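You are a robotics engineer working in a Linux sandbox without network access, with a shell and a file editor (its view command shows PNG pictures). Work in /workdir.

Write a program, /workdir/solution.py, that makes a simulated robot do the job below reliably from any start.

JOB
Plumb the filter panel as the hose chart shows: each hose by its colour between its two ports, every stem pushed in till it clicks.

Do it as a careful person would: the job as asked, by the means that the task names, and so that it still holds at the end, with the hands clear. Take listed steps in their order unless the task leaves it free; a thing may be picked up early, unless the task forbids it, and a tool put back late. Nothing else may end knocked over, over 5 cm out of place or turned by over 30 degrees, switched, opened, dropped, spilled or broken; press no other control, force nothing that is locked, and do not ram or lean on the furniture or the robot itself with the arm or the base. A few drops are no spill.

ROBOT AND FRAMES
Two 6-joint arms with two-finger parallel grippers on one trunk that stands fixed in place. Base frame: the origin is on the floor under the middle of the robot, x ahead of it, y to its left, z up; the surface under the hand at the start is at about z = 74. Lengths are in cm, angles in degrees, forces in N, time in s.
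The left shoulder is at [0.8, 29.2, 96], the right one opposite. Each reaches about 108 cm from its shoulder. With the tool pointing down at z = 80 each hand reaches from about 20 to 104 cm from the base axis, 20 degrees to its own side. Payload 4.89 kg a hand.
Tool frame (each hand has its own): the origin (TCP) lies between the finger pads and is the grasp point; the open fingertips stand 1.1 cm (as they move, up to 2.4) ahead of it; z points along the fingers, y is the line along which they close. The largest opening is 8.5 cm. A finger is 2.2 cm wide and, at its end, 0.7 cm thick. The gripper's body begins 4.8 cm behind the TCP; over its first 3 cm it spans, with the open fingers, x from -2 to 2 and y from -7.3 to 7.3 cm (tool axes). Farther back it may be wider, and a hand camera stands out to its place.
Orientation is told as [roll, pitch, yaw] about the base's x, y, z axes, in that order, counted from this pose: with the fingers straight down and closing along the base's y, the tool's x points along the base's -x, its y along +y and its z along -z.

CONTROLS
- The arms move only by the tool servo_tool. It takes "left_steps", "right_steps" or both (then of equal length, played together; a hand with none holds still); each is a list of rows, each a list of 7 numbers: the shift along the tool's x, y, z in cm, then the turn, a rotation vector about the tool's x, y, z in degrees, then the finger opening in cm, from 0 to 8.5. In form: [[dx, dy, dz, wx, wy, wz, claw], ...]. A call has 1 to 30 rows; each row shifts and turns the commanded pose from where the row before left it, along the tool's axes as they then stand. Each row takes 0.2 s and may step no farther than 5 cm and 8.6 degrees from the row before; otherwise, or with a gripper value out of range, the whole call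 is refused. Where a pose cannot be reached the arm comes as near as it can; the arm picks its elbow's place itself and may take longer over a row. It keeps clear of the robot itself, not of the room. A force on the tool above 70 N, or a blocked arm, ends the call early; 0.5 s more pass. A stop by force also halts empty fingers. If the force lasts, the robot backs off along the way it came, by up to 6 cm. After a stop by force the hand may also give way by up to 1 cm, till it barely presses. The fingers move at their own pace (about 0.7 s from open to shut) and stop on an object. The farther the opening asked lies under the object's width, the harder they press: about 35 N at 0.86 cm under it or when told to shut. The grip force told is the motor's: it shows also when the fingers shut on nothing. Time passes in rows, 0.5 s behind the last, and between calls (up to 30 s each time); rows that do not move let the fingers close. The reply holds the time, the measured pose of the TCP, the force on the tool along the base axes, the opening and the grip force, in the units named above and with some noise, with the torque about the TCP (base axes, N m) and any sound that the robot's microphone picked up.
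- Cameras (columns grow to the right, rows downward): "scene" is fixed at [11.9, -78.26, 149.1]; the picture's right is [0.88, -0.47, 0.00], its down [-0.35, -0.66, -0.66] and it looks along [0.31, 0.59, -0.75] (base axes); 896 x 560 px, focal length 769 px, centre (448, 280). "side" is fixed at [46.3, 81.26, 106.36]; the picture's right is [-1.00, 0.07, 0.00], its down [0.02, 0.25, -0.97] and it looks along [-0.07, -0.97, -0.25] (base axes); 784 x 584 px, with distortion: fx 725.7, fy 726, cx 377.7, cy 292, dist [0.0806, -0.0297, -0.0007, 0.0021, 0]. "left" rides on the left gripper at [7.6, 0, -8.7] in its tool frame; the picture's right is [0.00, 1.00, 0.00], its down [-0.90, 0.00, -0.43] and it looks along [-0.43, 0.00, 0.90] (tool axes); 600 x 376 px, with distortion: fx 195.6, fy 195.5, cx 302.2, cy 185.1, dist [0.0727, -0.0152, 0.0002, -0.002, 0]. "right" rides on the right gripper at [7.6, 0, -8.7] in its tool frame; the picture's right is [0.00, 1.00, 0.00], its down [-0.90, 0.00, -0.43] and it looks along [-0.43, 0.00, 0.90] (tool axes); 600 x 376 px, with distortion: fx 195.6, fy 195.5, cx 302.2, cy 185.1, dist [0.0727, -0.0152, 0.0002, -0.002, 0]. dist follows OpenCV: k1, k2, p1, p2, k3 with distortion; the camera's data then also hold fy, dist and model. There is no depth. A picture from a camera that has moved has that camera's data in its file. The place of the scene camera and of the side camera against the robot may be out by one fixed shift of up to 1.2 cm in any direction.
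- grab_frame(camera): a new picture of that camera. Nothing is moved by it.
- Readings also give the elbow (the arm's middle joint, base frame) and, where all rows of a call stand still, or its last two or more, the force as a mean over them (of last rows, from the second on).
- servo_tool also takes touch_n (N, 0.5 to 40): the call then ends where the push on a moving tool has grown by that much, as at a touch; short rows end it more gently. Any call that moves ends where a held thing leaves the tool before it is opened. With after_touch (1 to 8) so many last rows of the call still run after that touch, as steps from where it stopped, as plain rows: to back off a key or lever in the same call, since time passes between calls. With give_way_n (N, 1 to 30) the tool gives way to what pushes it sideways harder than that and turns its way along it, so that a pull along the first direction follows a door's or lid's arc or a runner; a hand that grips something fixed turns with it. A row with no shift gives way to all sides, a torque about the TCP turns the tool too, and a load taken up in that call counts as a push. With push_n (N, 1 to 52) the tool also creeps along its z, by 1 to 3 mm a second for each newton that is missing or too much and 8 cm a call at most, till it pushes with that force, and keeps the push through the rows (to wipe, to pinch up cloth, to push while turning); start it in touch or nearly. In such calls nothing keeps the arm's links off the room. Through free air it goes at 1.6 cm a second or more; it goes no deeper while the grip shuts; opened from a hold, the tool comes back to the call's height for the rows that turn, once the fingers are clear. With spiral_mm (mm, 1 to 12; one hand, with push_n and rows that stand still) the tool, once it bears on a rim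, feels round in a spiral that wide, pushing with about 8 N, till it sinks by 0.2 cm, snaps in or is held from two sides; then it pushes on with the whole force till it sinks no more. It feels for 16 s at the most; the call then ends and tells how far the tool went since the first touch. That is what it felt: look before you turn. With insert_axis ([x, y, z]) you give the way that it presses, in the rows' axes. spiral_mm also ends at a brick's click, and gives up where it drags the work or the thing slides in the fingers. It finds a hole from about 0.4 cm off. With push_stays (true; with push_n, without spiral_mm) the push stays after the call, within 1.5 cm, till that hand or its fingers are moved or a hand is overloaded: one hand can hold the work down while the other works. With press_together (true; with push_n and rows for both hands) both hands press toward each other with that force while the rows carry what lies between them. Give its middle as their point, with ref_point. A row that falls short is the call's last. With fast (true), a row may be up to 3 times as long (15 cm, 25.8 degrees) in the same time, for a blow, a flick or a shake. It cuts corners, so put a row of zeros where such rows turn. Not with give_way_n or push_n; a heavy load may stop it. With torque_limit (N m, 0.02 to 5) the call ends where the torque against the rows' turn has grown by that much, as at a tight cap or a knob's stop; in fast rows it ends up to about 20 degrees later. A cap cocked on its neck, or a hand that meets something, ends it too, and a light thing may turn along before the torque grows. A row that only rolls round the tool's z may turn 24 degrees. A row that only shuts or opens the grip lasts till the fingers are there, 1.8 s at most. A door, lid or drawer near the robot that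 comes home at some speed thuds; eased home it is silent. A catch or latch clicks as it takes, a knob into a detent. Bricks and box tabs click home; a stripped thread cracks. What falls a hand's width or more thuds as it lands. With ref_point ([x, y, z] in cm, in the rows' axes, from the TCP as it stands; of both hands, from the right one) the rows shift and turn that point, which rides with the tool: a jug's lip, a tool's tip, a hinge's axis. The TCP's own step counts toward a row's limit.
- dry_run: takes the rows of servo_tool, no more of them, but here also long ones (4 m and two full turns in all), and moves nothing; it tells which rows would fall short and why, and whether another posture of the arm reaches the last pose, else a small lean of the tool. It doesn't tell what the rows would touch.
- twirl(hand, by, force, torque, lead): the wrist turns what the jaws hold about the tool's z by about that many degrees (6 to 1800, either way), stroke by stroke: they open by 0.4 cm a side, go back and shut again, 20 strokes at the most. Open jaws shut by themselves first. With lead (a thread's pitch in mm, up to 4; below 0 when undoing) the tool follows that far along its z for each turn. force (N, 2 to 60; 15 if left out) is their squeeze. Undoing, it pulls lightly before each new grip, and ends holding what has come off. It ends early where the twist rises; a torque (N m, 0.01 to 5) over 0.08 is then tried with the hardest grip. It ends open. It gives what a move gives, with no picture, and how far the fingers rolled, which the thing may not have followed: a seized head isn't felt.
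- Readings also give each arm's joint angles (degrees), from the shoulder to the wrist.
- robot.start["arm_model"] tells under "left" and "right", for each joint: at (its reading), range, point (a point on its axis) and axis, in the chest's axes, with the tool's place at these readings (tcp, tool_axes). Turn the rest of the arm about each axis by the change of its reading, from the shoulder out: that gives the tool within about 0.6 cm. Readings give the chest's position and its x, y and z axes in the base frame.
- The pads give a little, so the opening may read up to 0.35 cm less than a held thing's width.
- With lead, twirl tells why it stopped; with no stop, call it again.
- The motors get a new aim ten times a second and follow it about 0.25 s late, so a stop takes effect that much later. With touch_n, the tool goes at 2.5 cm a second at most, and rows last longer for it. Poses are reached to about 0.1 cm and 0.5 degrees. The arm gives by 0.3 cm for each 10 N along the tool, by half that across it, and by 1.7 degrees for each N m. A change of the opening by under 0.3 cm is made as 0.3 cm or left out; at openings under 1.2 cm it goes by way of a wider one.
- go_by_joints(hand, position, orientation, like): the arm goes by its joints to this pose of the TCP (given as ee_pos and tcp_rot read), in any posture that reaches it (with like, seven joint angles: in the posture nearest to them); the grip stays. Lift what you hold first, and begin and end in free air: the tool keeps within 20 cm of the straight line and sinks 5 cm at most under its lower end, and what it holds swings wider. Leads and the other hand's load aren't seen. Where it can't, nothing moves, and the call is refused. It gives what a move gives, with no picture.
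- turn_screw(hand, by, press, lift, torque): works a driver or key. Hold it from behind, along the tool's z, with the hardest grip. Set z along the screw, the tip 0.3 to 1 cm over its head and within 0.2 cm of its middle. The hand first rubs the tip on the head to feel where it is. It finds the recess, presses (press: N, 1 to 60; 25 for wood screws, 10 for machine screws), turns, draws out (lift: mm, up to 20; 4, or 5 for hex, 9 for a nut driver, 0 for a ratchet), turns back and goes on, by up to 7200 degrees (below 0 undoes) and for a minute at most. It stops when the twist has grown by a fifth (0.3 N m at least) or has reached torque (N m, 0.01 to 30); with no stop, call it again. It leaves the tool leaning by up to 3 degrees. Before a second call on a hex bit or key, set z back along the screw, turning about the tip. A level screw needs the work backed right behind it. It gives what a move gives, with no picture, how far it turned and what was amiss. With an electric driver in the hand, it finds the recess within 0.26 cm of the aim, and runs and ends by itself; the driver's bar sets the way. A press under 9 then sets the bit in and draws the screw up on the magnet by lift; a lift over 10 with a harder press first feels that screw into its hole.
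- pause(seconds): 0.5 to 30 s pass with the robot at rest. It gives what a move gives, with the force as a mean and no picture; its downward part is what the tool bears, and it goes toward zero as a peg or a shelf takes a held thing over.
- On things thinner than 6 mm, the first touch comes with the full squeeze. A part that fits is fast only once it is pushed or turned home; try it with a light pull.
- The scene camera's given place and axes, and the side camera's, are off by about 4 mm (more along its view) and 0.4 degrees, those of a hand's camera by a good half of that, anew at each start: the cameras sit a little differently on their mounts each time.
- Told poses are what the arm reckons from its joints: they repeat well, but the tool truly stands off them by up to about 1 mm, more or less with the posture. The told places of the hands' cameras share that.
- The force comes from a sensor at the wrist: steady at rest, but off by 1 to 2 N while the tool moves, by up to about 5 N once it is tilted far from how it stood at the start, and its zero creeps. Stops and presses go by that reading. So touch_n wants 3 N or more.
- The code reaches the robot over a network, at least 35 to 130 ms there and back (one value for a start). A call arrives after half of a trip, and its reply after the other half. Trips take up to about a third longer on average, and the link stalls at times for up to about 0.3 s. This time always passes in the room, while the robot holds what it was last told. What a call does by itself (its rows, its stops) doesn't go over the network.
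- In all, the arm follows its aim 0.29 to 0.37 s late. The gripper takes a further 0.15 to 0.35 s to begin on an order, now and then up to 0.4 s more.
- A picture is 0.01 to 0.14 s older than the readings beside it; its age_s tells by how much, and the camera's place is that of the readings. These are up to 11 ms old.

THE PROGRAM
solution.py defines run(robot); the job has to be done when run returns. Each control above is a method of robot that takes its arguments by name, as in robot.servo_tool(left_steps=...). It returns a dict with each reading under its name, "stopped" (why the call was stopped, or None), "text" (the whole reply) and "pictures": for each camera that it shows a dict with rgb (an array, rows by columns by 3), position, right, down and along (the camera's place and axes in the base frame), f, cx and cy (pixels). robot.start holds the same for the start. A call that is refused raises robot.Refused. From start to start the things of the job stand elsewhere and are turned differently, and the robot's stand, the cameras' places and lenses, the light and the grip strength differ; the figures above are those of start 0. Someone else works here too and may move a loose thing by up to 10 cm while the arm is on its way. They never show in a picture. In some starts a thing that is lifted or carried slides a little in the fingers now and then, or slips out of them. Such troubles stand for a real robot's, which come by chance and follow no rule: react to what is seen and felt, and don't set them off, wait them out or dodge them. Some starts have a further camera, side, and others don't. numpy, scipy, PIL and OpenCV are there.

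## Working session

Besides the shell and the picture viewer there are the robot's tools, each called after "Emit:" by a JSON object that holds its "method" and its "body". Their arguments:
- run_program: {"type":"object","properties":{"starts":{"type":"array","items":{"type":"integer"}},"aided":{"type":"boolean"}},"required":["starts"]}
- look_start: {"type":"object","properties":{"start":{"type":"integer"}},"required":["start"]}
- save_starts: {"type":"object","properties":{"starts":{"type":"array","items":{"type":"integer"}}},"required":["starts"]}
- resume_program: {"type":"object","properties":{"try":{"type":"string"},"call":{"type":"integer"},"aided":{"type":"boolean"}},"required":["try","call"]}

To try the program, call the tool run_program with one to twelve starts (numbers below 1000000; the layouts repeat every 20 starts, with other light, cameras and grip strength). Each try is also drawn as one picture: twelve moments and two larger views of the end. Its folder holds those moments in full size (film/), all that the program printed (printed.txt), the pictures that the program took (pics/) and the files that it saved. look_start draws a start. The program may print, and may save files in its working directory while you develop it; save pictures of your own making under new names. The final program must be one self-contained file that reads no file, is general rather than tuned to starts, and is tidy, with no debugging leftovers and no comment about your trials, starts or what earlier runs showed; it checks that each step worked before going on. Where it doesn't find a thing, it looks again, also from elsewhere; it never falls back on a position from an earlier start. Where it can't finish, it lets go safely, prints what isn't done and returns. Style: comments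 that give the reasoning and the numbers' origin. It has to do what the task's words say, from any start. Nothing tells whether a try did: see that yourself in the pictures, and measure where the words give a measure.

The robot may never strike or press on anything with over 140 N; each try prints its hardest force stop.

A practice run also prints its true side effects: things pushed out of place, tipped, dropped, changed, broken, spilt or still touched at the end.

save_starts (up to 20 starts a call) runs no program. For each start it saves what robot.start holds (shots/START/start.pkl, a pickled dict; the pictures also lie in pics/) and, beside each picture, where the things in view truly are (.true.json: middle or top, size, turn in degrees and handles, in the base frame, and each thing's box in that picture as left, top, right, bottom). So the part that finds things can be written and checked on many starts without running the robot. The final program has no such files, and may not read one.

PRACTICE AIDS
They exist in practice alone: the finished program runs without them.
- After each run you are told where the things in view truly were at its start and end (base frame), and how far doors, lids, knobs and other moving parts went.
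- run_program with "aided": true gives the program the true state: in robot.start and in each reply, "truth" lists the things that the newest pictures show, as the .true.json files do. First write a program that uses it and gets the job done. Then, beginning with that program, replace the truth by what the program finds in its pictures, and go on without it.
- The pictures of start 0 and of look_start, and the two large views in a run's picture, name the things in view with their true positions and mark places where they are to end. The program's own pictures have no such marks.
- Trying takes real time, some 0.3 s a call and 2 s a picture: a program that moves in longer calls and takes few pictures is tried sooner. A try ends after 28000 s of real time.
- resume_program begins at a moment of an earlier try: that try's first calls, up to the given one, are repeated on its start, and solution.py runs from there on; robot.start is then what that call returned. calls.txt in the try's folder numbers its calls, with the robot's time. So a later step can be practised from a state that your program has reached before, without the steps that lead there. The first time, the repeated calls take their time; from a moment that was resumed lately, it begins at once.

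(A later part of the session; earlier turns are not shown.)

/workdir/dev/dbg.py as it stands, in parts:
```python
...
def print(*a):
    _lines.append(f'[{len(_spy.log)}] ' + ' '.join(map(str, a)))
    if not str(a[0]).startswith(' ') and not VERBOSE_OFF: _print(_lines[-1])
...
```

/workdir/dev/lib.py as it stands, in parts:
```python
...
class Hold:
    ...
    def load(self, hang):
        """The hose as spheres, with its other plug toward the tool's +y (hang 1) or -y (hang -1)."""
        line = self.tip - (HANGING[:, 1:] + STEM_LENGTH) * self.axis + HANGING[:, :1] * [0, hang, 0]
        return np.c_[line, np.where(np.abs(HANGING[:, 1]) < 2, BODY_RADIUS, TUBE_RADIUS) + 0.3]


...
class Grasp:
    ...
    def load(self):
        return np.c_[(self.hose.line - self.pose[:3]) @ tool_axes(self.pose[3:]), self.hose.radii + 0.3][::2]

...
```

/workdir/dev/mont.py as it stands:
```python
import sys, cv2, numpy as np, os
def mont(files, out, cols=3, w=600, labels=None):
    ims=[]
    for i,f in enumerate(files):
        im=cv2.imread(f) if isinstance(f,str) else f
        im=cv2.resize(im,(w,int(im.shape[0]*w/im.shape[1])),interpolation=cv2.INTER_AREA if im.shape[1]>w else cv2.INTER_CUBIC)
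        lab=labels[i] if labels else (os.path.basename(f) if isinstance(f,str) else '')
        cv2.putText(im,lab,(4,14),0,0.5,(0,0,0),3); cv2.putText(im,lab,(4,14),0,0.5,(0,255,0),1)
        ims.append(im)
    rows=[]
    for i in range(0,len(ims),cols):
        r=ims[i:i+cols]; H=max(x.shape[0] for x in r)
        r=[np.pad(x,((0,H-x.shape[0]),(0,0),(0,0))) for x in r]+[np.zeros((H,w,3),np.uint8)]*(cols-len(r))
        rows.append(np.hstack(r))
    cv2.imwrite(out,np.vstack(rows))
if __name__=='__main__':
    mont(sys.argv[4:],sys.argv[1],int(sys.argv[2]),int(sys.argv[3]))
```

Emit:
{"method": "run_program", "body": {"starts": [311,312,313,314,316,317,318,319,321,324,330,326]}}

```text
start 311: the program ran to its end; ended at 842 s after 493 calls; force stops 0; side effects: none; picture: runs/059_start311/film.png
truly, at the start (base frame, cm): red hose middle [44.6, 38.4, 74.4]; red hose plug middle [41.0, 30.1, 74.7], turned -4.0 degrees; red hose plug middle [44.9, 29.3, 74.7], turned 164.0 degrees; yellow hose middle [55.4, 46.5, 74.4]; yellow hose plug middle [54.2, 37.5, 74.7], turned 11.0 degrees; yellow hose plug middle [58.2, 37.8, 74.7], turned 179.0 degrees; yellow hose middle [64.5, 41.3, 74.4]; yellow hose plug middle [62.0, 32.5, 74.7], turned 3.0 degrees; yellow hose plug middle [66.0, 32.3, 74.7], turned 171.0 degrees; yellow hose middle [73.1, 41.0, 74.4]; yellow hose plug middle [70.9, 32.2, 74.7], turned 5.0 degrees; yellow hose plug middle [74.9, 32.1, 74.7], turned 173.0 degrees; blue hose middle [48.5, -34.6, 74.4]; blue hose plug middle [46.8, -25.6, 74.7], turned 17.0 degrees; blue hose plug middle [50.8, -25.7, 74.7], turned 149.0 degrees; blue hose middle [56.7, -32.9, 74.4]
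truly, at the end (base frame, cm): red hose middle [58.9, 19.1, 90.2]; red hose plug middle [64.7, 17.0, 81.7], turned 113.0 degrees; red hose plug middle [53.1, 22.0, 81.7], turned 123.0 degrees; yellow hose middle [59.4, 14.4, 89.7]; yellow hose plug middle [65.2, 11.0, 81.7], turned -136.0 degrees; yellow hose plug middle [53.6, 16.0, 81.7], turned 127.0 degrees; yellow hose middle [60.4, 2.5, 89.8]; yellow hose plug middle [66.2, -1.0, 81.7], turned -136.0 degrees; yellow hose plug middle [54.6, 4.0, 81.7], turned 112.0 degrees; yellow hose middle [60.8, 8.3, 89.4]; yellow hose plug middle [65.7, 5.0, 81.7], turned -7.0 degrees; yellow hose plug middle [54.1, 10.0, 81.7], turned -127.0 degrees; blue hose middle [63.9, -3.4, 89.9]; blue hose plug middle [60.7, -1.5, 81.7], turned -50.0 degrees; blue hose plug middle [66.7, -6.9, 81.7], turned 56.0 degrees; blue hose middle [61.6, -10.0, 90.3]

start 312: the program ran to its end; ended at 1053 s after 619 calls; force stops 0; side effects: none; picture: runs/059_start312/film.png
truly, at the start (base frame, cm): red hose middle [32.2, 35.2, 74.4]; red hose plug middle [29.0, 26.6, 74.7], turned -2.0 degrees; red hose plug middle [32.9, 26.1, 74.7], turned 167.0 degrees; yellow hose middle [39.5, 31.9, 74.4]; yellow hose plug middle [37.2, 23.0, 74.7], turned 4.0 degrees; yellow hose plug middle [41.2, 22.9, 74.7], turned 172.0 degrees; yellow hose middle [53.2, 32.7, 74.4]; yellow hose plug middle [46.6, 26.1, 74.7], turned -29.0 degrees; yellow hose plug middle [50.5, 24.0, 74.7], turned -11.0 degrees; yellow hose middle [59.8, 33.9, 74.7]; yellow hose plug middle [53.8, 27.2, 74.7], turned -54.0 degrees; yellow hose plug middle [56.2, 25.6, 74.7], turned -36.0 degrees; blue hose middle [26.5, -41.5, 74.4];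 blue hose plug middle [27.6, -32.4, 74.7], turned 0.0 degrees; blue hose plug middle [31.4, -33.8, 74.7], turned 132.0 degrees; blue hose middle [43.7, -45.1, 74.4]
truly, at the end (base frame, cm): red hose middle [47.0, 10.0, 90.3]; red hose plug middle [52.4, 6.7, 81.7], turned 53.0 degrees; red hose plug middle [42.1, 14.0, 81.7], turned 67.0 degrees; yellow hose middle [46.7, 5.4, 89.8]; yellow hose plug middle [51.6, 0.8, 81.7], turned -147.0 degrees; yellow hose plug middle [41.3, 8.1, 81.7], turned 99.0 degrees; yellow hose middle [46.2, -1.4, 90.1]; yellow hose plug middle [40.6, 2.1, 81.7], turned 160.0 degrees; yellow hose plug middle [50.9, -5.2, 81.7], turned 176.0 degrees; yellow hose middle [45.2, -6.6, 89.7]; yellow hose plug middle [50.1, -11.1, 81.7], turned -146.0 degrees; yellow hose plug middle [39.8, -3.8, 81.7], turned 116.0 degrees; blue hose middle [43.7, -19.1, 90.3]; blue hose plug middle [48.6, -23.1, 81.7], turned 63.0 degrees; blue hose plug middle [38.3, -15.7, 81.7], turned 69.0 degrees; blue hose middle [47.4, -13.1, 89.9]
Setback at the yellow hose CARBON OUT - PUMP IN, to be mended if possible: the fingers met something on their way
Setback at the yellow hose CARBON OUT - PUMP IN, to be mended if possible: the fingers met something on their way
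Setback at the yellow hose CARBON OUT - PUMP IN, to be mended if possible: the fingers met something on their way

start 313: the program ran to its end; ended at 830 s after 494 calls; force stops 0; side effects: none; picture: runs/059_start313/film.png
truly, at the start (base frame, cm): red hose middle [62.4, 38.2, 74.4]; red hose plug middle [59.1, 29.7, 74.7], turned -2.0 degrees; red hose plug middle [63.1, 29.1, 74.7], turned 167.0 degrees; yellow hose middle [73.3, 38.9, 74.4]; yellow hose plug middle [68.9, 30.9, 74.7], turned -10.0 degrees; yellow hose plug middle [72.8, 29.8, 74.7], turned 159.0 degrees; yellow hose middle [79.7, 36.6, 74.4]; yellow hose plug middle [77.8, 27.8, 74.7], turned 177.0 degrees; yellow hose plug middle [81.8, 27.6, 74.7], turned 174.0 degrees; yellow hose middle [86.7, 40.1, 74.4]; yellow hose plug middle [86.6, 30.9, 74.7], turned 17.0 degrees; yellow hose plug middle [90.5, 31.9, 74.7], turned -172.0 degrees; blue hose middle [59.9, -36.9, 74.4]; blue hose plug middle [57.0, -28.3, 74.7], turned 26.0 degrees; blue hose plug middle [60.9, -27.9, 74.7], turned 157.0 degrees; blue hose middle [75.6, -37.6, 74.4]
truly, at the end (base frame, cm): red hose middle [81.9, 14.4, 90.0]; red hose plug middle [76.6, 18.5, 81.7], turned 114.0 degrees; red hose plug middle [86.1, 10.2, 81.7], turned 159.0 degrees; yellow hose middle [79.6, 3.1, 89.2]; yellow hose plug middle [83.5, -1.5, 81.7], turned -67.0 degrees; yellow hose plug middle [74.0, 6.8, 81.7], turned -144.0 degrees; yellow hose middle [81.0, 8.9, 89.3]; yellow hose plug middle [84.8, 4.4, 81.7], turned -49.0 degrees; yellow hose plug middle [75.3, 12.6, 81.7], turned -141.0 degrees; yellow hose middle [77.7, -2.3, 89.7]; yellow hose plug middle [82.2, -7.4, 81.7], turned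 -150.0 degrees; yellow hose plug middle [72.6, 0.9, 81.7], turned 99.0 degrees; blue hose middle [78.9, -9.3, 90.4]; blue hose plug middle [80.9, -13.2, 81.7], turned 108.0 degrees; blue hose plug middle [76.8, -6.2, 81.7], turned 90.0 degrees; blue hose middle [75.1, -14.6, 90.3]

start 314: the program ran to its end; ended at 917 s after 522 calls; force stops 0; side effects: none; picture: runs/059_start314/film.png
truly, at the start (base frame, cm): red hose middle [31.3, 29.5, 74.4]; red hose plug middle [31.6, 20.4, 74.7], turned 21.0 degrees; red hose plug middle [35.5, 21.3, 74.7], turned -170.0 degrees; yellow hose middle [48.2, 28.7, 74.4]; yellow hose plug middle [43.9, 20.7, 74.7], turned -9.0 degrees; yellow hose plug middle [47.8, 19.6, 74.7], turned 161.0 degrees; yellow hose middle [54.3, 25.2, 74.4]; yellow hose plug middle [52.3, 16.3, 74.7], turned 6.0 degrees; yellow hose plug middle [56.3, 16.3, 74.7], turned 176.0 degrees; yellow hose middle [70.3, 28.7, 74.4]; yellow hose plug middle [65.0, 21.3, 74.7], turned -17.0 degrees; yellow hose plug middle [68.7, 19.7, 74.7], turned 152.0 degrees; blue hose middle [37.2, -44.8, 74.4]; blue hose plug middle [37.6, -35.7, 74.7], turned 4.0 degrees; blue hose plug middle [41.5, -36.7, 74.7], turned 136.0 degrees; blue hose middle [48.2, -46.5, 74.4]
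truly, at the end (base frame, cm): red hose middle [57.0, 4.5, 90.3]; red hose plug middle [62.4, 1.2, 81.7], turned 40.0 degrees; red hose plug middle [52.1, 8.5, 81.7], turned 57.0 degrees; yellow hose middle [55.3, -12.1, 89.7]; yellow hose plug middle [60.3, -16.6, 81.7], turned -145.0 degrees; yellow hose plug middle [49.9, -9.4, 81.7], turned 117.0 degrees; yellow hose middle [56.8, -6.5, 89.4]; yellow hose plug middle [61.0, -10.7, 81.7], turned -29.0 degrees; yellow hose plug middle [50.7, -3.4, 81.7], turned -137.0 degrees; yellow hose middle [56.7, -0.2, 89.7]; yellow hose plug middle [61.7, -4.7, 81.7], turned -141.0 degrees; yellow hose plug middle [51.4, 2.5, 81.7], turned 114.0 degrees; blue hose middle [53.8, -24.6, 90.3]; blue hose plug middle [58.8, -28.5, 81.7], turned 67.0 degrees; blue hose plug middle [48.5, -21.3, 81.7], turned 70.0 degrees; blue hose middle [57.6, -18.6, 89.8]

start 316: the program ran to its end; ended at 930 s after 594 calls; force stops 0; side effects: none; picture: runs/059_start316/film.png
truly, at the start (base frame, cm): red hose middle [42.4, 37.5, 74.4]; red hose plug middle [38.0, 29.5, 74.7], turned -10.0 degrees; red hose plug middle [41.9, 28.3, 74.7], turned 159.0 degrees; yellow hose middle [49.4, 40.6, 74.4]; yellow hose plug middle [46.4, 32.0, 74.7], turned -1.0 degrees; yellow hose plug middle [50.4, 31.5, 74.7], turned 168.0 degrees; yellow hose middle [59.2, 38.8, 74.4]; yellow hose plug middle [56.2, 30.2, 74.7], turned -1.0 degrees; yellow hose plug middle [60.1, 29.7, 74.7], turned 168.0 degrees; yellow hose middle [75.0, 37.5, 74.4]; yellow hose plug middle [69.9, 29.9, 74.7], turned -15.0 degrees; yellow hose plug middle [73.7, 28.5, 74.7], turned 153.0 degrees; blue hose middle [44.9, -41.6, 74.4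]; blue hose plug middle [44.6, -32.5, 74.7], turned 8.0 degrees; blue hose plug middle [48.6, -33.3, 74.7], turned 140.0 degrees; blue hose middle [56.5, -39.2, 74.6]
truly, at the end (base frame, cm): red hose middle [57.0, 14.7, 90.3]; red hose plug middle [51.8, 18.3, 81.7], turned -117.0 degrees; red hose plug middle [61.8, 10.6, 81.7], turned -127.0 degrees; yellow hose middle [56.0, 9.5, 89.8]; yellow hose plug middle [60.8, 4.7, 81.7], turned -150.0 degrees; yellow hose plug middle [50.8, 12.4, 81.7], turned 110.0 degrees; yellow hose middle [54.1, -2.3, 89.7]; yellow hose plug middle [58.8, -7.1, 81.7], turned -141.0 degrees; yellow hose plug middle [48.8, 0.6, 81.7], turned 111.0 degrees; yellow hose middle [56.0, 3.2, 89.4]; yellow hose plug middle [59.8, -1.2, 81.7], turned -6.0 degrees; yellow hose plug middle [49.8, 6.5, 81.7], turned -139.0 degrees; blue hose middle [56.1, -8.9, 89.8]; blue hose plug middle [53.3, -6.3, 81.7], turned -63.0 degrees; blue hose plug middle [57.8, -13.0, 81.7], turned 49.0 degrees; blue hose middle [52.1, -14.7, 90.3]
Setback at the blue hose METER OUT - TANK, to be mended if possible: the fingers met something on their way

start 317: the program ran to its end; ended at 925 s after 517 calls; force stops 0; side effects: none; picture: runs/059_start317/film.png
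truly, at the start (base frame, cm): red hose middle [35.3, 20.6, 74.4]; red hose plug middle [38.3, 11.9, 74.7], turned -148.0 degrees; red hose plug middle [41.7, 14.0, 74.7], turned -151.0 degrees; yellow hose middle [45.0, 32.0, 74.4]; yellow hose plug middle [47.7, 23.3, 74.7], turned 36.0 degrees; yellow hose plug middle [51.2, 25.3, 74.7], turned -156.0 degrees; yellow hose middle [60.2, 34.5, 74.4]; yellow hose plug middle [56.6, 26.1, 74.7], turned -5.0 degrees; yellow hose plug middle [60.6, 25.4, 74.7], turned 164.0 degrees; yellow hose middle [71.3, 32.6, 74.4]; yellow hose plug middle [68.2, 24.1, 74.7], turned -1.0 degrees; yellow hose plug middle [72.2, 23.5, 74.7], turned 167.0 degrees; blue hose middle [40.9, -42.5, 74.4]; blue hose plug middle [38.3, -33.7, 74.7], turned 23.0 degrees; blue hose plug middle [42.3, -33.4, 74.7], turned 155.0 degrees; blue hose middle [55.2, -42.9, 74.4]
truly, at the end (base frame, cm): red hose middle [57.1, 9.2, 90.3]; red hose plug middle [63.3, 7.7, 81.7], turned 70.0 degrees; red hose plug middle [51.2, 11.2, 81.7], turned 62.0 degrees; yellow hose middle [60.9, -7.1, 89.6]; yellow hose plug middle [67.1, -9.9, 81.7], turned -113.0 degrees; yellow hose plug middle [55.0, -6.4, 81.7], turned 137.0 degrees; yellow hose middle [60.5, -1.5, 89.3]; yellow hose plug middle [65.8, -4.0, 81.7], turned -22.0 degrees; yellow hose plug middle [53.7, -0.5, 81.7], turned -120.0 degrees; yellow hose middle [58.4, 4.5, 89.7]; yellow hose plug middle [64.6, 1.8, 81.7], turned -127.0 degrees; yellow hose plug middle [52.4, 5.3, 81.7], turned 133.0 degrees; blue hose middle [65.0, -13.1, 90.4]; blue hose plug middle [68.4, -15.7, 81.7], turned 130.0 degrees; blue hose plug middle [61.7, -11.1, 81.7], turned 121.0 degrees; blue hose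 middle [63.7, -19.5, 90.3]

start 318: the program ran to its end; ended at 954 s after 564 calls; force stops 0; side effects: none; picture: runs/059_start318/film.png
truly, at the start (base frame, cm): red hose middle [40.0, 38.7, 74.4]; red hose plug middle [33.2, 32.7, 74.7], turned -16.0 degrees; red hose plug middle [36.6, 30.2, 74.7], turned 143.0 degrees; yellow hose middle [45.3, 37.3, 74.9]; yellow hose plug middle [43.5, 28.5, 74.7], turned -69.0 degrees; yellow hose plug middle [46.0, 28.3, 74.7], turned -80.0 degrees; yellow hose middle [51.3, 36.7, 74.4]; yellow hose plug middle [51.3, 27.6, 74.7], turned 20.0 degrees; yellow hose plug middle [55.2, 28.5, 74.7], turned -173.0 degrees; yellow hose middle [59.7, 39.3, 74.4]; yellow hose plug middle [62.6, 30.7, 74.7], turned 37.0 degrees; yellow hose plug middle [66.0, 32.7, 74.7], turned -155.0 degrees; blue hose middle [37.5, -39.4, 74.5]; blue hose plug middle [39.7, -30.7, 75.2], turned 39.0 degrees; blue hose plug middle [43.0, -32.1, 74.7], turned 154.0 degrees; blue hose middle [37.6, -29.5, 74.4]
truly, at the end (base frame, cm): red hose middle [57.1, 15.9, 90.3]; red hose plug middle [51.8, 19.3, 81.7], turned -113.0 degrees; red hose plug middle [62.2, 12.2, 81.7], turned -127.0 degrees; yellow hose middle [56.5, 10.7, 89.8]; yellow hose plug middle [61.6, 6.2, 81.7], turned -146.0 degrees; yellow hose plug middle [51.1, 13.3, 81.7], turned 113.0 degrees; yellow hose middle [55.2, -1.3, 89.8]; yellow hose plug middle [60.3, -5.7, 81.7], turned -146.0 degrees; yellow hose plug middle [49.9, 1.4, 81.7], turned 111.0 degrees; yellow hose middle [56.8, 4.4, 89.4]; yellow hose plug middle [60.9, 0.2, 81.7], turned -13.0 degrees; yellow hose plug middle [50.5, 7.4, 81.7], turned -138.0 degrees; blue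 hose middle [54.1, -13.8, 90.3]; blue hose plug middle [59.0, -17.7, 81.7], turned 63.0 degrees; blue hose plug middle [48.6, -10.5, 81.7], turned 59.0 degrees; blue hose middle [57.7, -7.7, 89.8]

start 319: the program ran to its end; ended at 830 s after 507 calls; force stops 0; side effects: none; picture: runs/059_start319/film.png
truly, at the start (base frame, cm): red hose middle [43.3, 32.2, 74.4]; red hose plug middle [40.8, 23.4, 74.7], turned 3.0 degrees; red hose plug middle [44.8, 23.2, 74.7], turned 172.0 degrees; yellow hose middle [55.8, 44.4, 74.4]; yellow hose plug middle [51.7, 36.2, 74.7], turned -8.0 degrees; yellow hose plug middle [55.6, 35.2, 74.7], turned 161.0 degrees; yellow hose middle [63.7, 45.2, 74.4]; yellow hose plug middle [59.8, 37.0, 74.7], turned -6.0 degrees; yellow hose plug middle [63.7, 36.1, 74.7], turned 162.0 degrees; yellow hose middle [75.3, 41.8, 74.4]; yellow hose plug middle [76.8, 32.8, 74.7], turned 28.0 degrees; yellow hose plug middle [80.5, 34.3, 74.7], turned -163.0 degrees; blue hose middle [48.5, -34.9, 74.4]; blue hose plug middle [47.3, -25.8, 74.7], turned 15.0 degrees; blue hose plug middle [51.2, -26.2, 74.7], turned 146.0 degrees; blue hose middle [59.3, -33.7, 74.4]
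truly, at the end (base frame, cm): red hose middle [63.1, 20.4, 90.2]; red hose plug middle [57.3, 22.6, 81.7], turned -57.0 degrees; red hose plug middle [69.0, 17.9, 81.7], turned -74.0 degrees; yellow hose middle [65.1, 3.3, 89.8]; yellow hose plug middle [71.0, 0.0, 81.7], turned -135.0 degrees; yellow hose plug middle [59.3, 4.7, 81.7], turned 117.0 degrees; yellow hose middle [65.2, 9.1, 89.3]; yellow hose plug middle [70.3, 6.0, 81.7], turned -29.0 degrees; yellow hose plug middle [58.6, 10.7, 81.7], turned -125.0 degrees; yellow hose middle [64.7, 15.1, 89.4]; yellow hose plug middle [69.7, 11.9, 81.7], turned 0.0 degrees; yellow hose plug middle [57.9, 16.6, 81.7], turned -122.0 degrees; blue hose middle [68.5, -2.9, 90.4]; blue hose plug middle [71.7, -5.9, 81.7], turned 125.0 degrees; blue hose plug middle [65.5, -0.6, 81.7], turned 105.0 degrees; blue hose middle [66.6, -9.2, 90.3]

start 321: the program ran to its end; ended at 1004 s after 608 calls; force stops 0; side effects: none; picture: runs/059_start321/film.png
truly, at the start (base frame, cm): red hose middle [29.6, 20.4, 74.4]; red hose plug middle [32.9, 11.8, 74.7], turned -146.0 degrees; red hose plug middle [36.2, 14.0, 74.7], turned -148.0 degrees; yellow hose middle [45.7, 34.2, 74.4]; yellow hose plug middle [42.4, 25.7, 74.7], turned 10.0 degrees; yellow hose plug middle [46.3, 25.1, 74.7], turned 163.0 degrees; yellow hose middle [56.3, 35.6, 75.1]; yellow hose plug middle [47.7, 32.7, 75.3], turned -74.0 degrees; yellow hose plug middle [49.2, 29.9, 74.7], turned -64.0 degrees; yellow hose middle [59.5, 36.6, 74.7]; yellow hose plug middle [66.7, 32.0, 75.0], turned 35.0 degrees; yellow hose plug middle [65.3, 30.2, 74.7], turned 35.0 degrees; blue hose middle [41.4, -40.3, 74.4];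 blue hose plug middle [38.2, -31.7, 74.7], turned 16.0 degrees; blue hose plug middle [42.1, -31.1, 74.7], turned 75.0 degrees; blue hose middle [48.2, -42.0, 74.4]
truly, at the end (base frame, cm): red hose middle [55.7, 10.5, 90.3]; red hose plug middle [50.5, 14.0, 81.7], turned -112.0 degrees; red hose plug middle [60.7, 6.5, 81.7], turned -112.0 degrees; yellow hose middle [54.9, 5.2, 89.8]; yellow hose plug middle [59.8, 0.6, 81.7], turned -149.0 degrees; yellow hose plug middle [49.6, 8.0, 81.7], turned 113.0 degrees; yellow hose middle [54.9, -1.2, 89.4]; yellow hose plug middle [59.0, -5.4, 81.7], turned -26.0 degrees; yellow hose plug middle [48.8, 2.1, 81.7], turned -136.0 degrees; yellow hose middle [53.2, -6.6, 89.7]; yellow hose plug middle [58.1, -11.3, 81.7], turned -145.0 degrees; yellow hose plug middle [47.9, -3.9, 81.7], turned 109.0 degrees; blue hose middle [51.6, -19.2, 90.3]; blue hose plug middle [56.4, -23.2, 81.7], turned 66.0 degrees; blue hose plug middle [46.3, -15.7, 81.7], turned 68.0 degrees; blue hose middle [55.4, -13.2, 89.9]

start 324: the program ran to its end; ended at 928 s after 557 calls; force stops 0; side effects: none; picture: runs/059_start324/film.png
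truly, at the start (base frame, cm): red hose middle [40.9, 27.9, 74.4]; red hose plug middle [45.4, 19.9, 74.7], turned 47.0 degrees; red hose plug middle [48.0, 22.2, 74.7], turned -146.0 degrees; yellow hose middle [65.9, 20.1, 75.1]; yellow hose plug middle [60.8, 12.0, 76.2], turned -178.0 degrees; yellow hose plug middle [56.2, 18.7, 74.7], turned 105.0 degrees; yellow hose middle [68.6, 32.4, 74.4]; yellow hose plug middle [62.6, 25.7, 74.7], turned 147.0 degrees; yellow hose plug middle [65.0, 24.2, 74.7], turned -38.0 degrees; yellow hose middle [81.9, 28.5, 74.5]; yellow hose plug middle [80.6, 18.6, 74.8], turned -107.0 degrees; yellow hose plug middle [73.0, 24.0, 74.8], turned -138.0 degrees; blue hose middle [52.0, -42.5, 74.4]; blue hose plug middle [45.3, -36.4, 74.7], turned 34.0 degrees; blue hose plug middle [48.7, -33.8, 74.7], turned 35.0 degrees; blue hose middle [58.6, -42.4, 74.6]
truly, at the end (base frame, cm): red hose middle [59.7, 10.0, 90.3]; red hose plug middle [64.9, 6.5, 81.7], turned 75.0 degrees; red hose plug middle [54.8, 14.1, 81.7], turned 72.0 degrees; yellow hose middle [57.4, -6.9, 89.9]; yellow hose plug middle [62.2, -11.3, 81.7], turned -169.0 degrees; yellow hose plug middle [52.1, -3.7, 81.7], turned 112.0 degrees; yellow hose middle [59.1, -1.0, 89.3]; yellow hose plug middle [63.1, -5.3, 81.7], turned -37.0 degrees; yellow hose plug middle [53.0, 2.3, 81.7], turned -144.0 degrees; yellow hose middle [59.0, 5.5, 89.8]; yellow hose plug middle [53.9, 8.2, 81.7], turned -73.0 degrees; yellow hose plug middle [64.0, 0.6, 81.7], turned 29.0 degrees; blue hose middle [59.5, -13.0, 89.9]; blue hose plug middle [56.7, -10.5, 81.7], turned -68.0 degrees; blue hose plug middle [61.3, -17.2, 81.7], turned 47.0 degrees; blue hose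 middle [55.5, -19.0, 90.3]

start 330: the program ran to its end; ended at 1052 s after 639 calls; force stops 0; side effects: none; picture: runs/059_start330/film.png
truly, at the start (base frame, cm): red hose middle [49.6, 29.4, 74.7]; red hose plug middle [45.7, 21.1, 74.7], turned -39.0 degrees; red hose plug middle [42.0, 24.1, 74.8], turned -64.0 degrees; yellow hose middle [54.9, 26.6, 74.4]; yellow hose plug middle [55.4, 17.8, 74.7], turned -169.0 degrees; yellow hose plug middle [57.3, 18.0, 74.7], turned 8.0 degrees; yellow hose middle [61.3, 27.6, 74.4]; yellow hose plug middle [61.6, 18.4, 74.7], turned 21.0 degrees; yellow hose plug middle [65.3, 19.6, 74.7], turned 18.0 degrees; yellow hose middle [73.8, 27.1, 74.4]; yellow hose plug middle [69.7, 19.0, 74.7], turned -9.0 degrees; yellow hose plug middle [73.5, 18.0, 74.7], turned 160.0 degrees; blue hose middle [49.7, -46.4, 74.4]; blue hose plug middle [47.8, -37.4, 74.7], turned 9.0 degrees; blue hose plug middle [51.8, -37.5, 74.7], turned 168.0 degrees; blue hose middle [56.5, -49.4, 74.5]
truly, at the end (base frame, cm): red hose middle [57.1, 5.4, 90.3]; red hose plug middle [50.9, 6.7, 81.7], turned -104.0 degrees; red hose plug middle [63.0, 3.2, 81.7], turned -92.0 degrees; yellow hose middle [60.6, -11.7, 89.8]; yellow hose plug middle [66.8, -14.4, 81.7], turned -127.0 degrees; yellow hose plug middle [54.7, -10.9, 81.7], turned 121.0 degrees; yellow hose middle [60.1, -6.0, 89.2]; yellow hose plug middle [65.6, -8.5, 81.7], turned -38.0 degrees; yellow hose plug middle [53.4, -5.1, 81.7], turned -118.0 degrees; yellow hose middle [58.1, 0.0, 89.7]; yellow hose plug middle [64.3, -2.7, 81.7], turned -127.0 degrees; yellow hose plug middle [52.2, 0.8, 81.7], turned 133.0 degrees; blue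 hose middle [64.6, -17.6, 90.4]; blue hose plug middle [68.1, -20.3, 81.7], turned 131.0 degrees; blue hose plug middle [61.4, -15.6, 81.7], turned 124.0 degrees; blue hose middle [63.4, -24.0, 90.3]
Setback at the yellow hose PUMP OUT - MEMBRANE IN, to be mended if possible: the left arm has no way back

start 326: the program ran to its end; ended at 820 s after 474 calls; force stops 0; side effects: none; picture: runs/059_start326/film.png
truly, at the start (base frame, cm): red hose middle [31.1, 35.1, 74.4]; red hose plug middle [27.1, 26.9, 74.7], turned -7.0 degrees; red hose plug middle [31.0, 25.9, 74.7], turned 162.0 degrees; yellow hose middle [40.4, 35.0, 74.4]; yellow hose plug middle [38.0, 26.2, 74.7], turned 3.0 degrees; yellow hose plug middle [42.0, 26.0, 74.7], turned 172.0 degrees; yellow hose middle [50.2, 33.2, 74.4]; yellow hose plug middle [47.5, 24.5, 74.7], turned 1.0 degrees; yellow hose plug middle [51.4, 24.1, 74.7], turned 169.0 degrees; yellow hose middle [68.2, 29.6, 74.4]; yellow hose plug middle [66.8, 20.6, 74.7], turned 10.0 degrees; yellow hose plug middle [70.8, 20.9, 74.7], turned 178.0 degrees; blue hose middle [37.0, -42.5, 74.4]; blue hose plug middle [31.5, -35.2, 74.7], turned 44.0 degrees; blue hose plug middle [35.1, -33.6, 74.7], turned 178.0 degrees; blue hose middle [44.1, -40.9, 74.4]
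truly, at the end (base frame, cm): red hose middle [39.6, 9.4, 90.3]; red hose plug middle [45.8, 8.0, 81.7], turned 85.0 degrees; red hose plug middle [33.6, 11.5, 81.7], turned 88.0 degrees; yellow hose middle [43.3, -6.8, 89.8]; yellow hose plug middle [49.6, -9.6, 81.7], turned -125.0 degrees; yellow hose plug middle [37.4, -6.1, 81.7], turned 113.0 degrees; yellow hose middle [42.9, -1.2, 89.3]; yellow hose plug middle [48.3, -3.7, 81.7], turned -25.0 degrees; yellow hose plug middle [36.2, -0.2, 81.7], turned -120.0 degrees; yellow hose middle [40.8, 4.8, 89.7]; yellow hose plug middle [47.0, 2.2, 81.7], turned -126.0 degrees; yellow hose plug middle [34.9, 5.6, 81.7], turned 129.0 degrees; blue hose middle [47.4, -12.6, 90.5]; blue hose plug middle [50.8, -15.4, 81.7], turned 130.0 degrees; blue hose plug middle [44.1, -10.8, 81.7], turned 102.0 degrees; blue hose middle [46.1, -19.2, 90.3]
```

```bash
cd /workdir && cmp solution.py v/sol_059.py && cmp solution.py runs/059_start311/solution.py && echo "same file as run" && cd dev && python ends.py 059_start311 059_start312 059_start313 059_start314 059_start316 059_start317 059_start318 059_start319 059_start321 059_start324 059_start330 059_start326; for d in ../runs/059_start*; do echo "$d"; cat $d/printed.txt; done
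```

```text
same file as run
059_start311 r 27 4 -0.13 -0.17 -0.11 -0.11 -0.24 -0.05 -0.08 +0.02 -0.03 -0.25 -0.15 -0.03 -0.16 -0.30
059_start312 r 26 4 +0.11 -0.24 -0.15 +0.03 -0.26 -0.16 +0.01 -0.07 -0.13 -0.34 -0.22 -0.05 -0.23 -0.14
059_start313 r 28 3 -0.23 -0.10 -0.16 +0.17 -0.29 -0.05 -0.13 -0.12 -0.23 -0.36 -0.18 -0.39 -0.25 -0.21
059_start314 r 26 4 -0.06 +0.00 -0.07 +0.06 -0.25 -0.09 -0.05 -0.01 +0.07 -0.29 -0.02 -0.07 -0.18 -0.20
059_start316 r 29 4 -0.05 -0.15 -0.13 -0.17 -0.22 -0.08 -0.07 -0.08 -0.10 -0.36 -0.13 -0.18 -0.22 -0.25
059_start317 r 26 4 -0.06 -0.03 -0.02 +0.10 -0.20 -0.06 +0.00 +0.02 +0.05 -0.36 -0.02 -0.09 -0.21 -0.16
059_start318 r 26 4 -0.08 -0.10 -0.18 +0.05 -0.20 -0.03 -0.09 +0.01 -0.10 -0.24 -0.05 -0.02 -0.12 -0.17
059_start319 r 26 4 -0.20 -0.20 -0.18 +0.17 -0.29 -0.09 -0.15 -0.02 -0.17 -0.46 -0.18 -0.17 -0.26 -0.28
059_start321 r 26 4 -0.13 -0.26 -0.15 -0.05 -0.26 -0.28 -0.13 -0.12 -0.10 -0.42 -0.13 -0.11 -0.30 -0.36
059_start324 r 30 4 -0.07 -0.05 -0.19 +0.06 -0.21 -0.16 -0.16 -0.25 -0.14 -0.42 -0.32 -0.13 -0.37 -0.37
059_start330 r 27 4 -0.11 -0.07 -0.11 -0.01 -0.26 -0.09 -0.04 -0.16 -0.07 -0.37 -0.11 -0.13 -0.22 -0.15
059_start326 r 29 4 -0.18 -0.11 -0.15 -0.21 -0.20 -0.13 -0.13 -0.07 +0.08 -0.34 -0.12 -0.17 -0.27 -0.20
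../runs/059_start311
../runs/059_start312
Setback at the yellow hose CARBON OUT - PUMP IN, to be mended if possible: the fingers met something on their way
Setback at the yellow hose CARBON OUT - PUMP IN, to be mended if possible: the fingers met something on their way
Setback at the yellow hose CARBON OUT - PUMP IN, to be mended if possible: the fingers met something on their way
../runs/059_start313
../runs/059_start314
../runs/059_start316
Setback at the blue hose METER OUT - TANK, to be mended if possible: the fingers met something on their way
../runs/059_start317
../runs/059_start318
../runs/059_start319
../runs/059_start321
../runs/059_start324
../runs/059_start326
../runs/059_start330
Setback at the yellow hose PUMP OUT - MEMBRANE IN, to be mended if possible: the left arm has no way back
```

View /workdir/v/a.png

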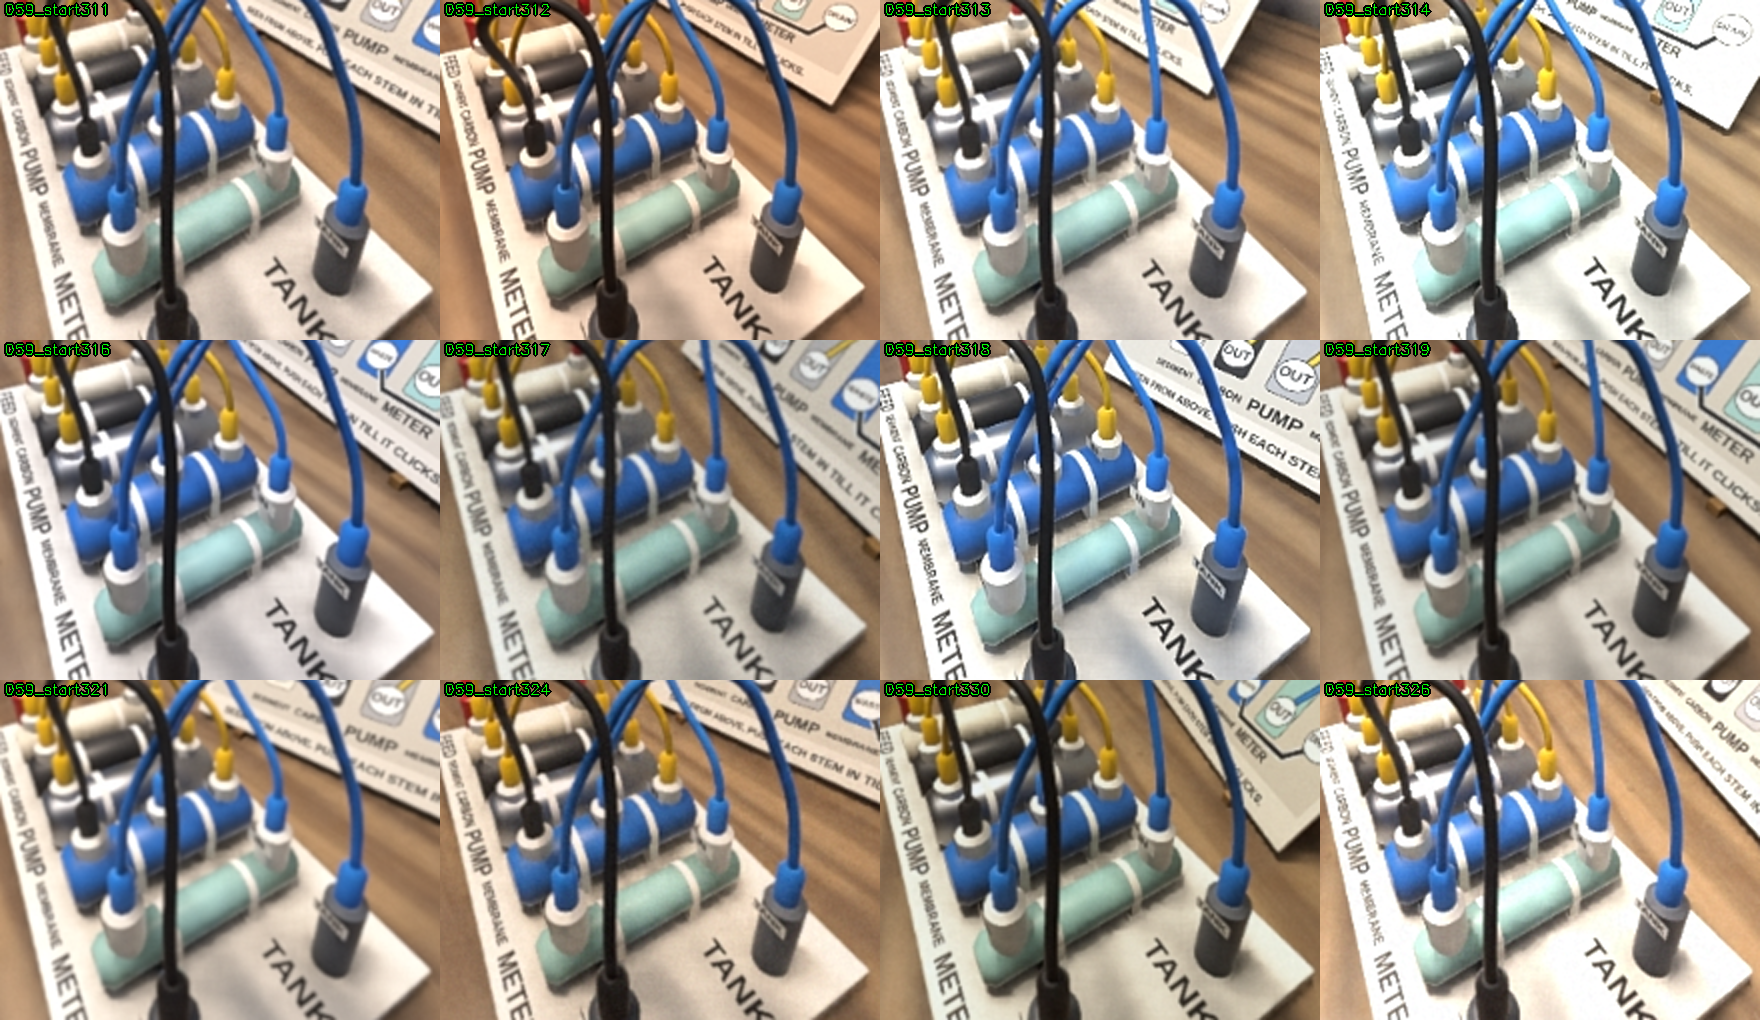

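View /workdir/runs/059_start312/film.png

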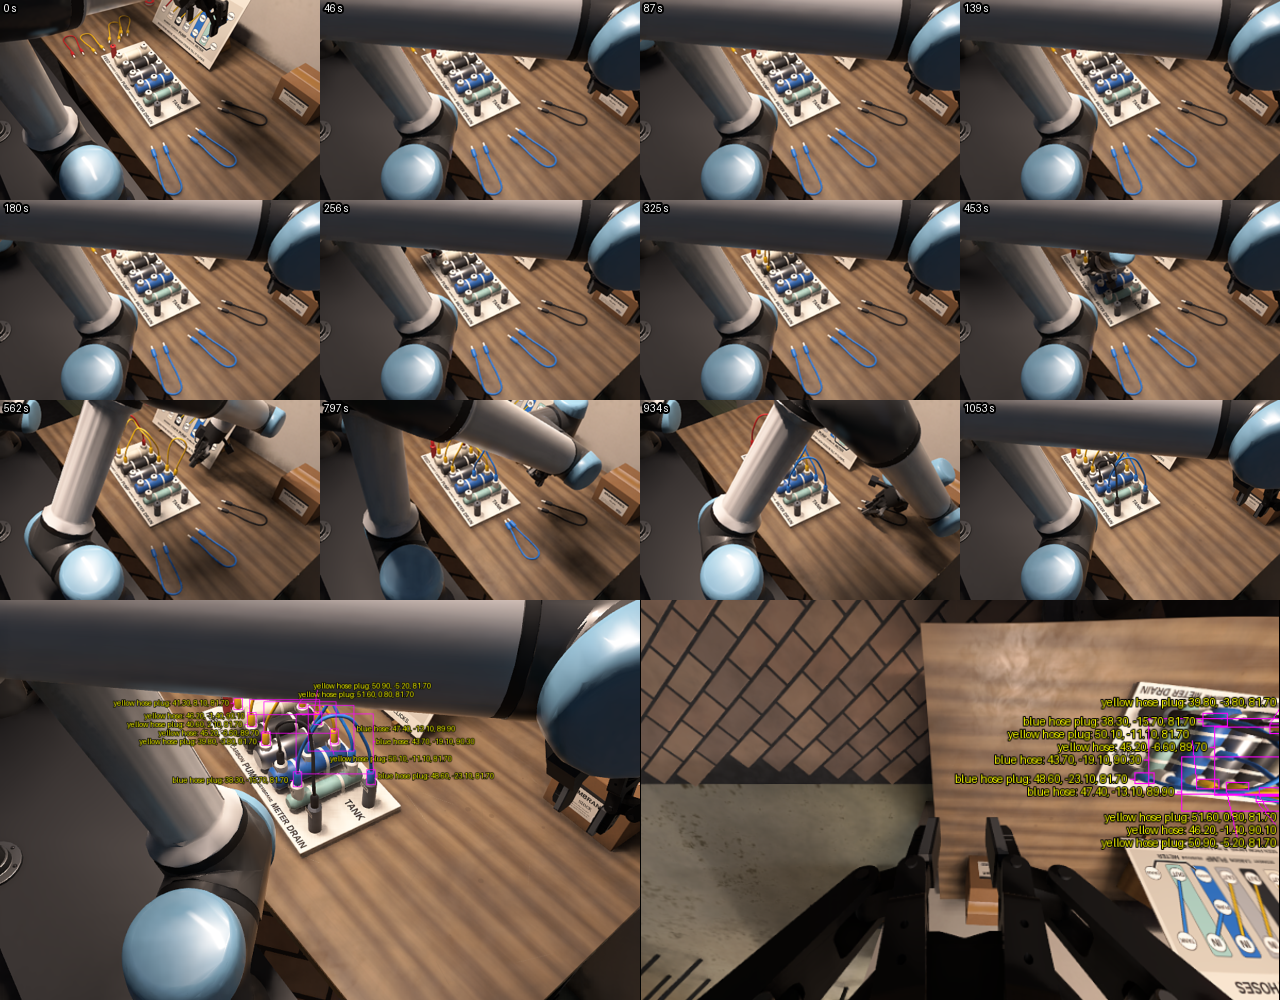

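```bash
cd /workdir/dev && python - <<'E'
from logs import *
import re
for name in ('059_start312','059_start316'):
    d=f'/workdir/runs/{name}'
    F=sorted(glob.glob(d+'/pics/*.png'),key=lambda f:int(os.path.basename(f).split('_')[0]))
    print(name,len(F))
    out=[]
    for f in F:
        j=json.load(open(f[:-4]+'.json')); p=np.array(j['position']); 
        if p[2]<97 and '/000_' not in f: out.append(f"{os.path.basename(f)[:-4]}({p[0]:.0f},{p[1]:.0f},{p[2]:.0f})")
    print(' '.join(out))
E
```

```text
059_start312 132
058_left(34,32,92) 067_left(47,26,95) 083_left(45,32,93) 088_left(27,8,93) 092_left(57,1,87) 097_left(59,-4,93) 132_left(37,29,92) 139_left(41,-7,95) 155_left(37,-12,93) 158_left(54,-21,93) 161_left(59,-18,87) 166_left(29,11,92) 201_left(50,31,93) 208_left(29,7,95) 223_left(21,4,93) 231_left(35,-18,86) 257_left(21,-6,93) 263_left(32,-16,87) 287_left(21,-6,93) 293_left(44,-18,87) 316_left(21,-6,93) 322_left(40,-18,87) 327_left(54,-17,93) 360_left(57,32,92) 369_left(40,-19,95) 386_right(43,-30,93) 389_right(34,-9,93) 394_right(67,-23,87) 398_right(31,-13,93) 428_right(45,-42,92) 435_right(42,-27,95) 449_right(41,-31,97) 454_right(57,-1,93) 458_right(66,-29,86) 462_right(34,-17,93) 541_right(40,-37,92) 549_right(44,-35,95) 562_right(42,-38,97) 568_right(30,-15,88) 573_right(26,-13,93) 602_right(58,-36,93) 610_right(36,-35,90) 623_right(34,-40,93) 627_right(21,-8,93) 630_right(21,-11,87) 635_right(27,-7,93)
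059_start316 125
058_left(40,35,92) 066_left(46,6,95) 082_left(45,0,93) 087_left(45,33,93) 092_left(67,5,87) 097_left(68,-0,93) 133_left(47,38,93) 140_left(50,-3,95) 159_right(53,-14,93) 162_right(44,7,93) 167_right(75,-10,87) 171_right(40,6,93) 209_left(76,34,93) 215_left(39,-1,95) 231_left(30,4,93) 234_left(48,-10,93) 239_left(34,19,87) 243_left(63,-13,93) 280_left(57,36,92) 286_left(48,-15,95) 304_right(51,-26,93) 307_right(42,-5,93) 311_right(74,-21,88) 316_right(38,-6,93) 349_right(47,-39,93) 356_right(50,-23,95) 370_right(47,-29,93) 375_right(65,3,93) 379_right(72,-28,87) 383_right(41,-9,93) 460_right(53,-33,93) 491_right(45,-37,92) 498_right(55,-32,95) 511_right(49,-37,93) 515_right(40,-5,93) 518_right(37,-13,87) 523_right(36,-5,93) 586_right(44,-33,92) 592_right(41,-29,95) 606_right(39,-32,97) 611_right(33,0,93) 614_right(26,-11,86) 618_right(36,-2,93)
```

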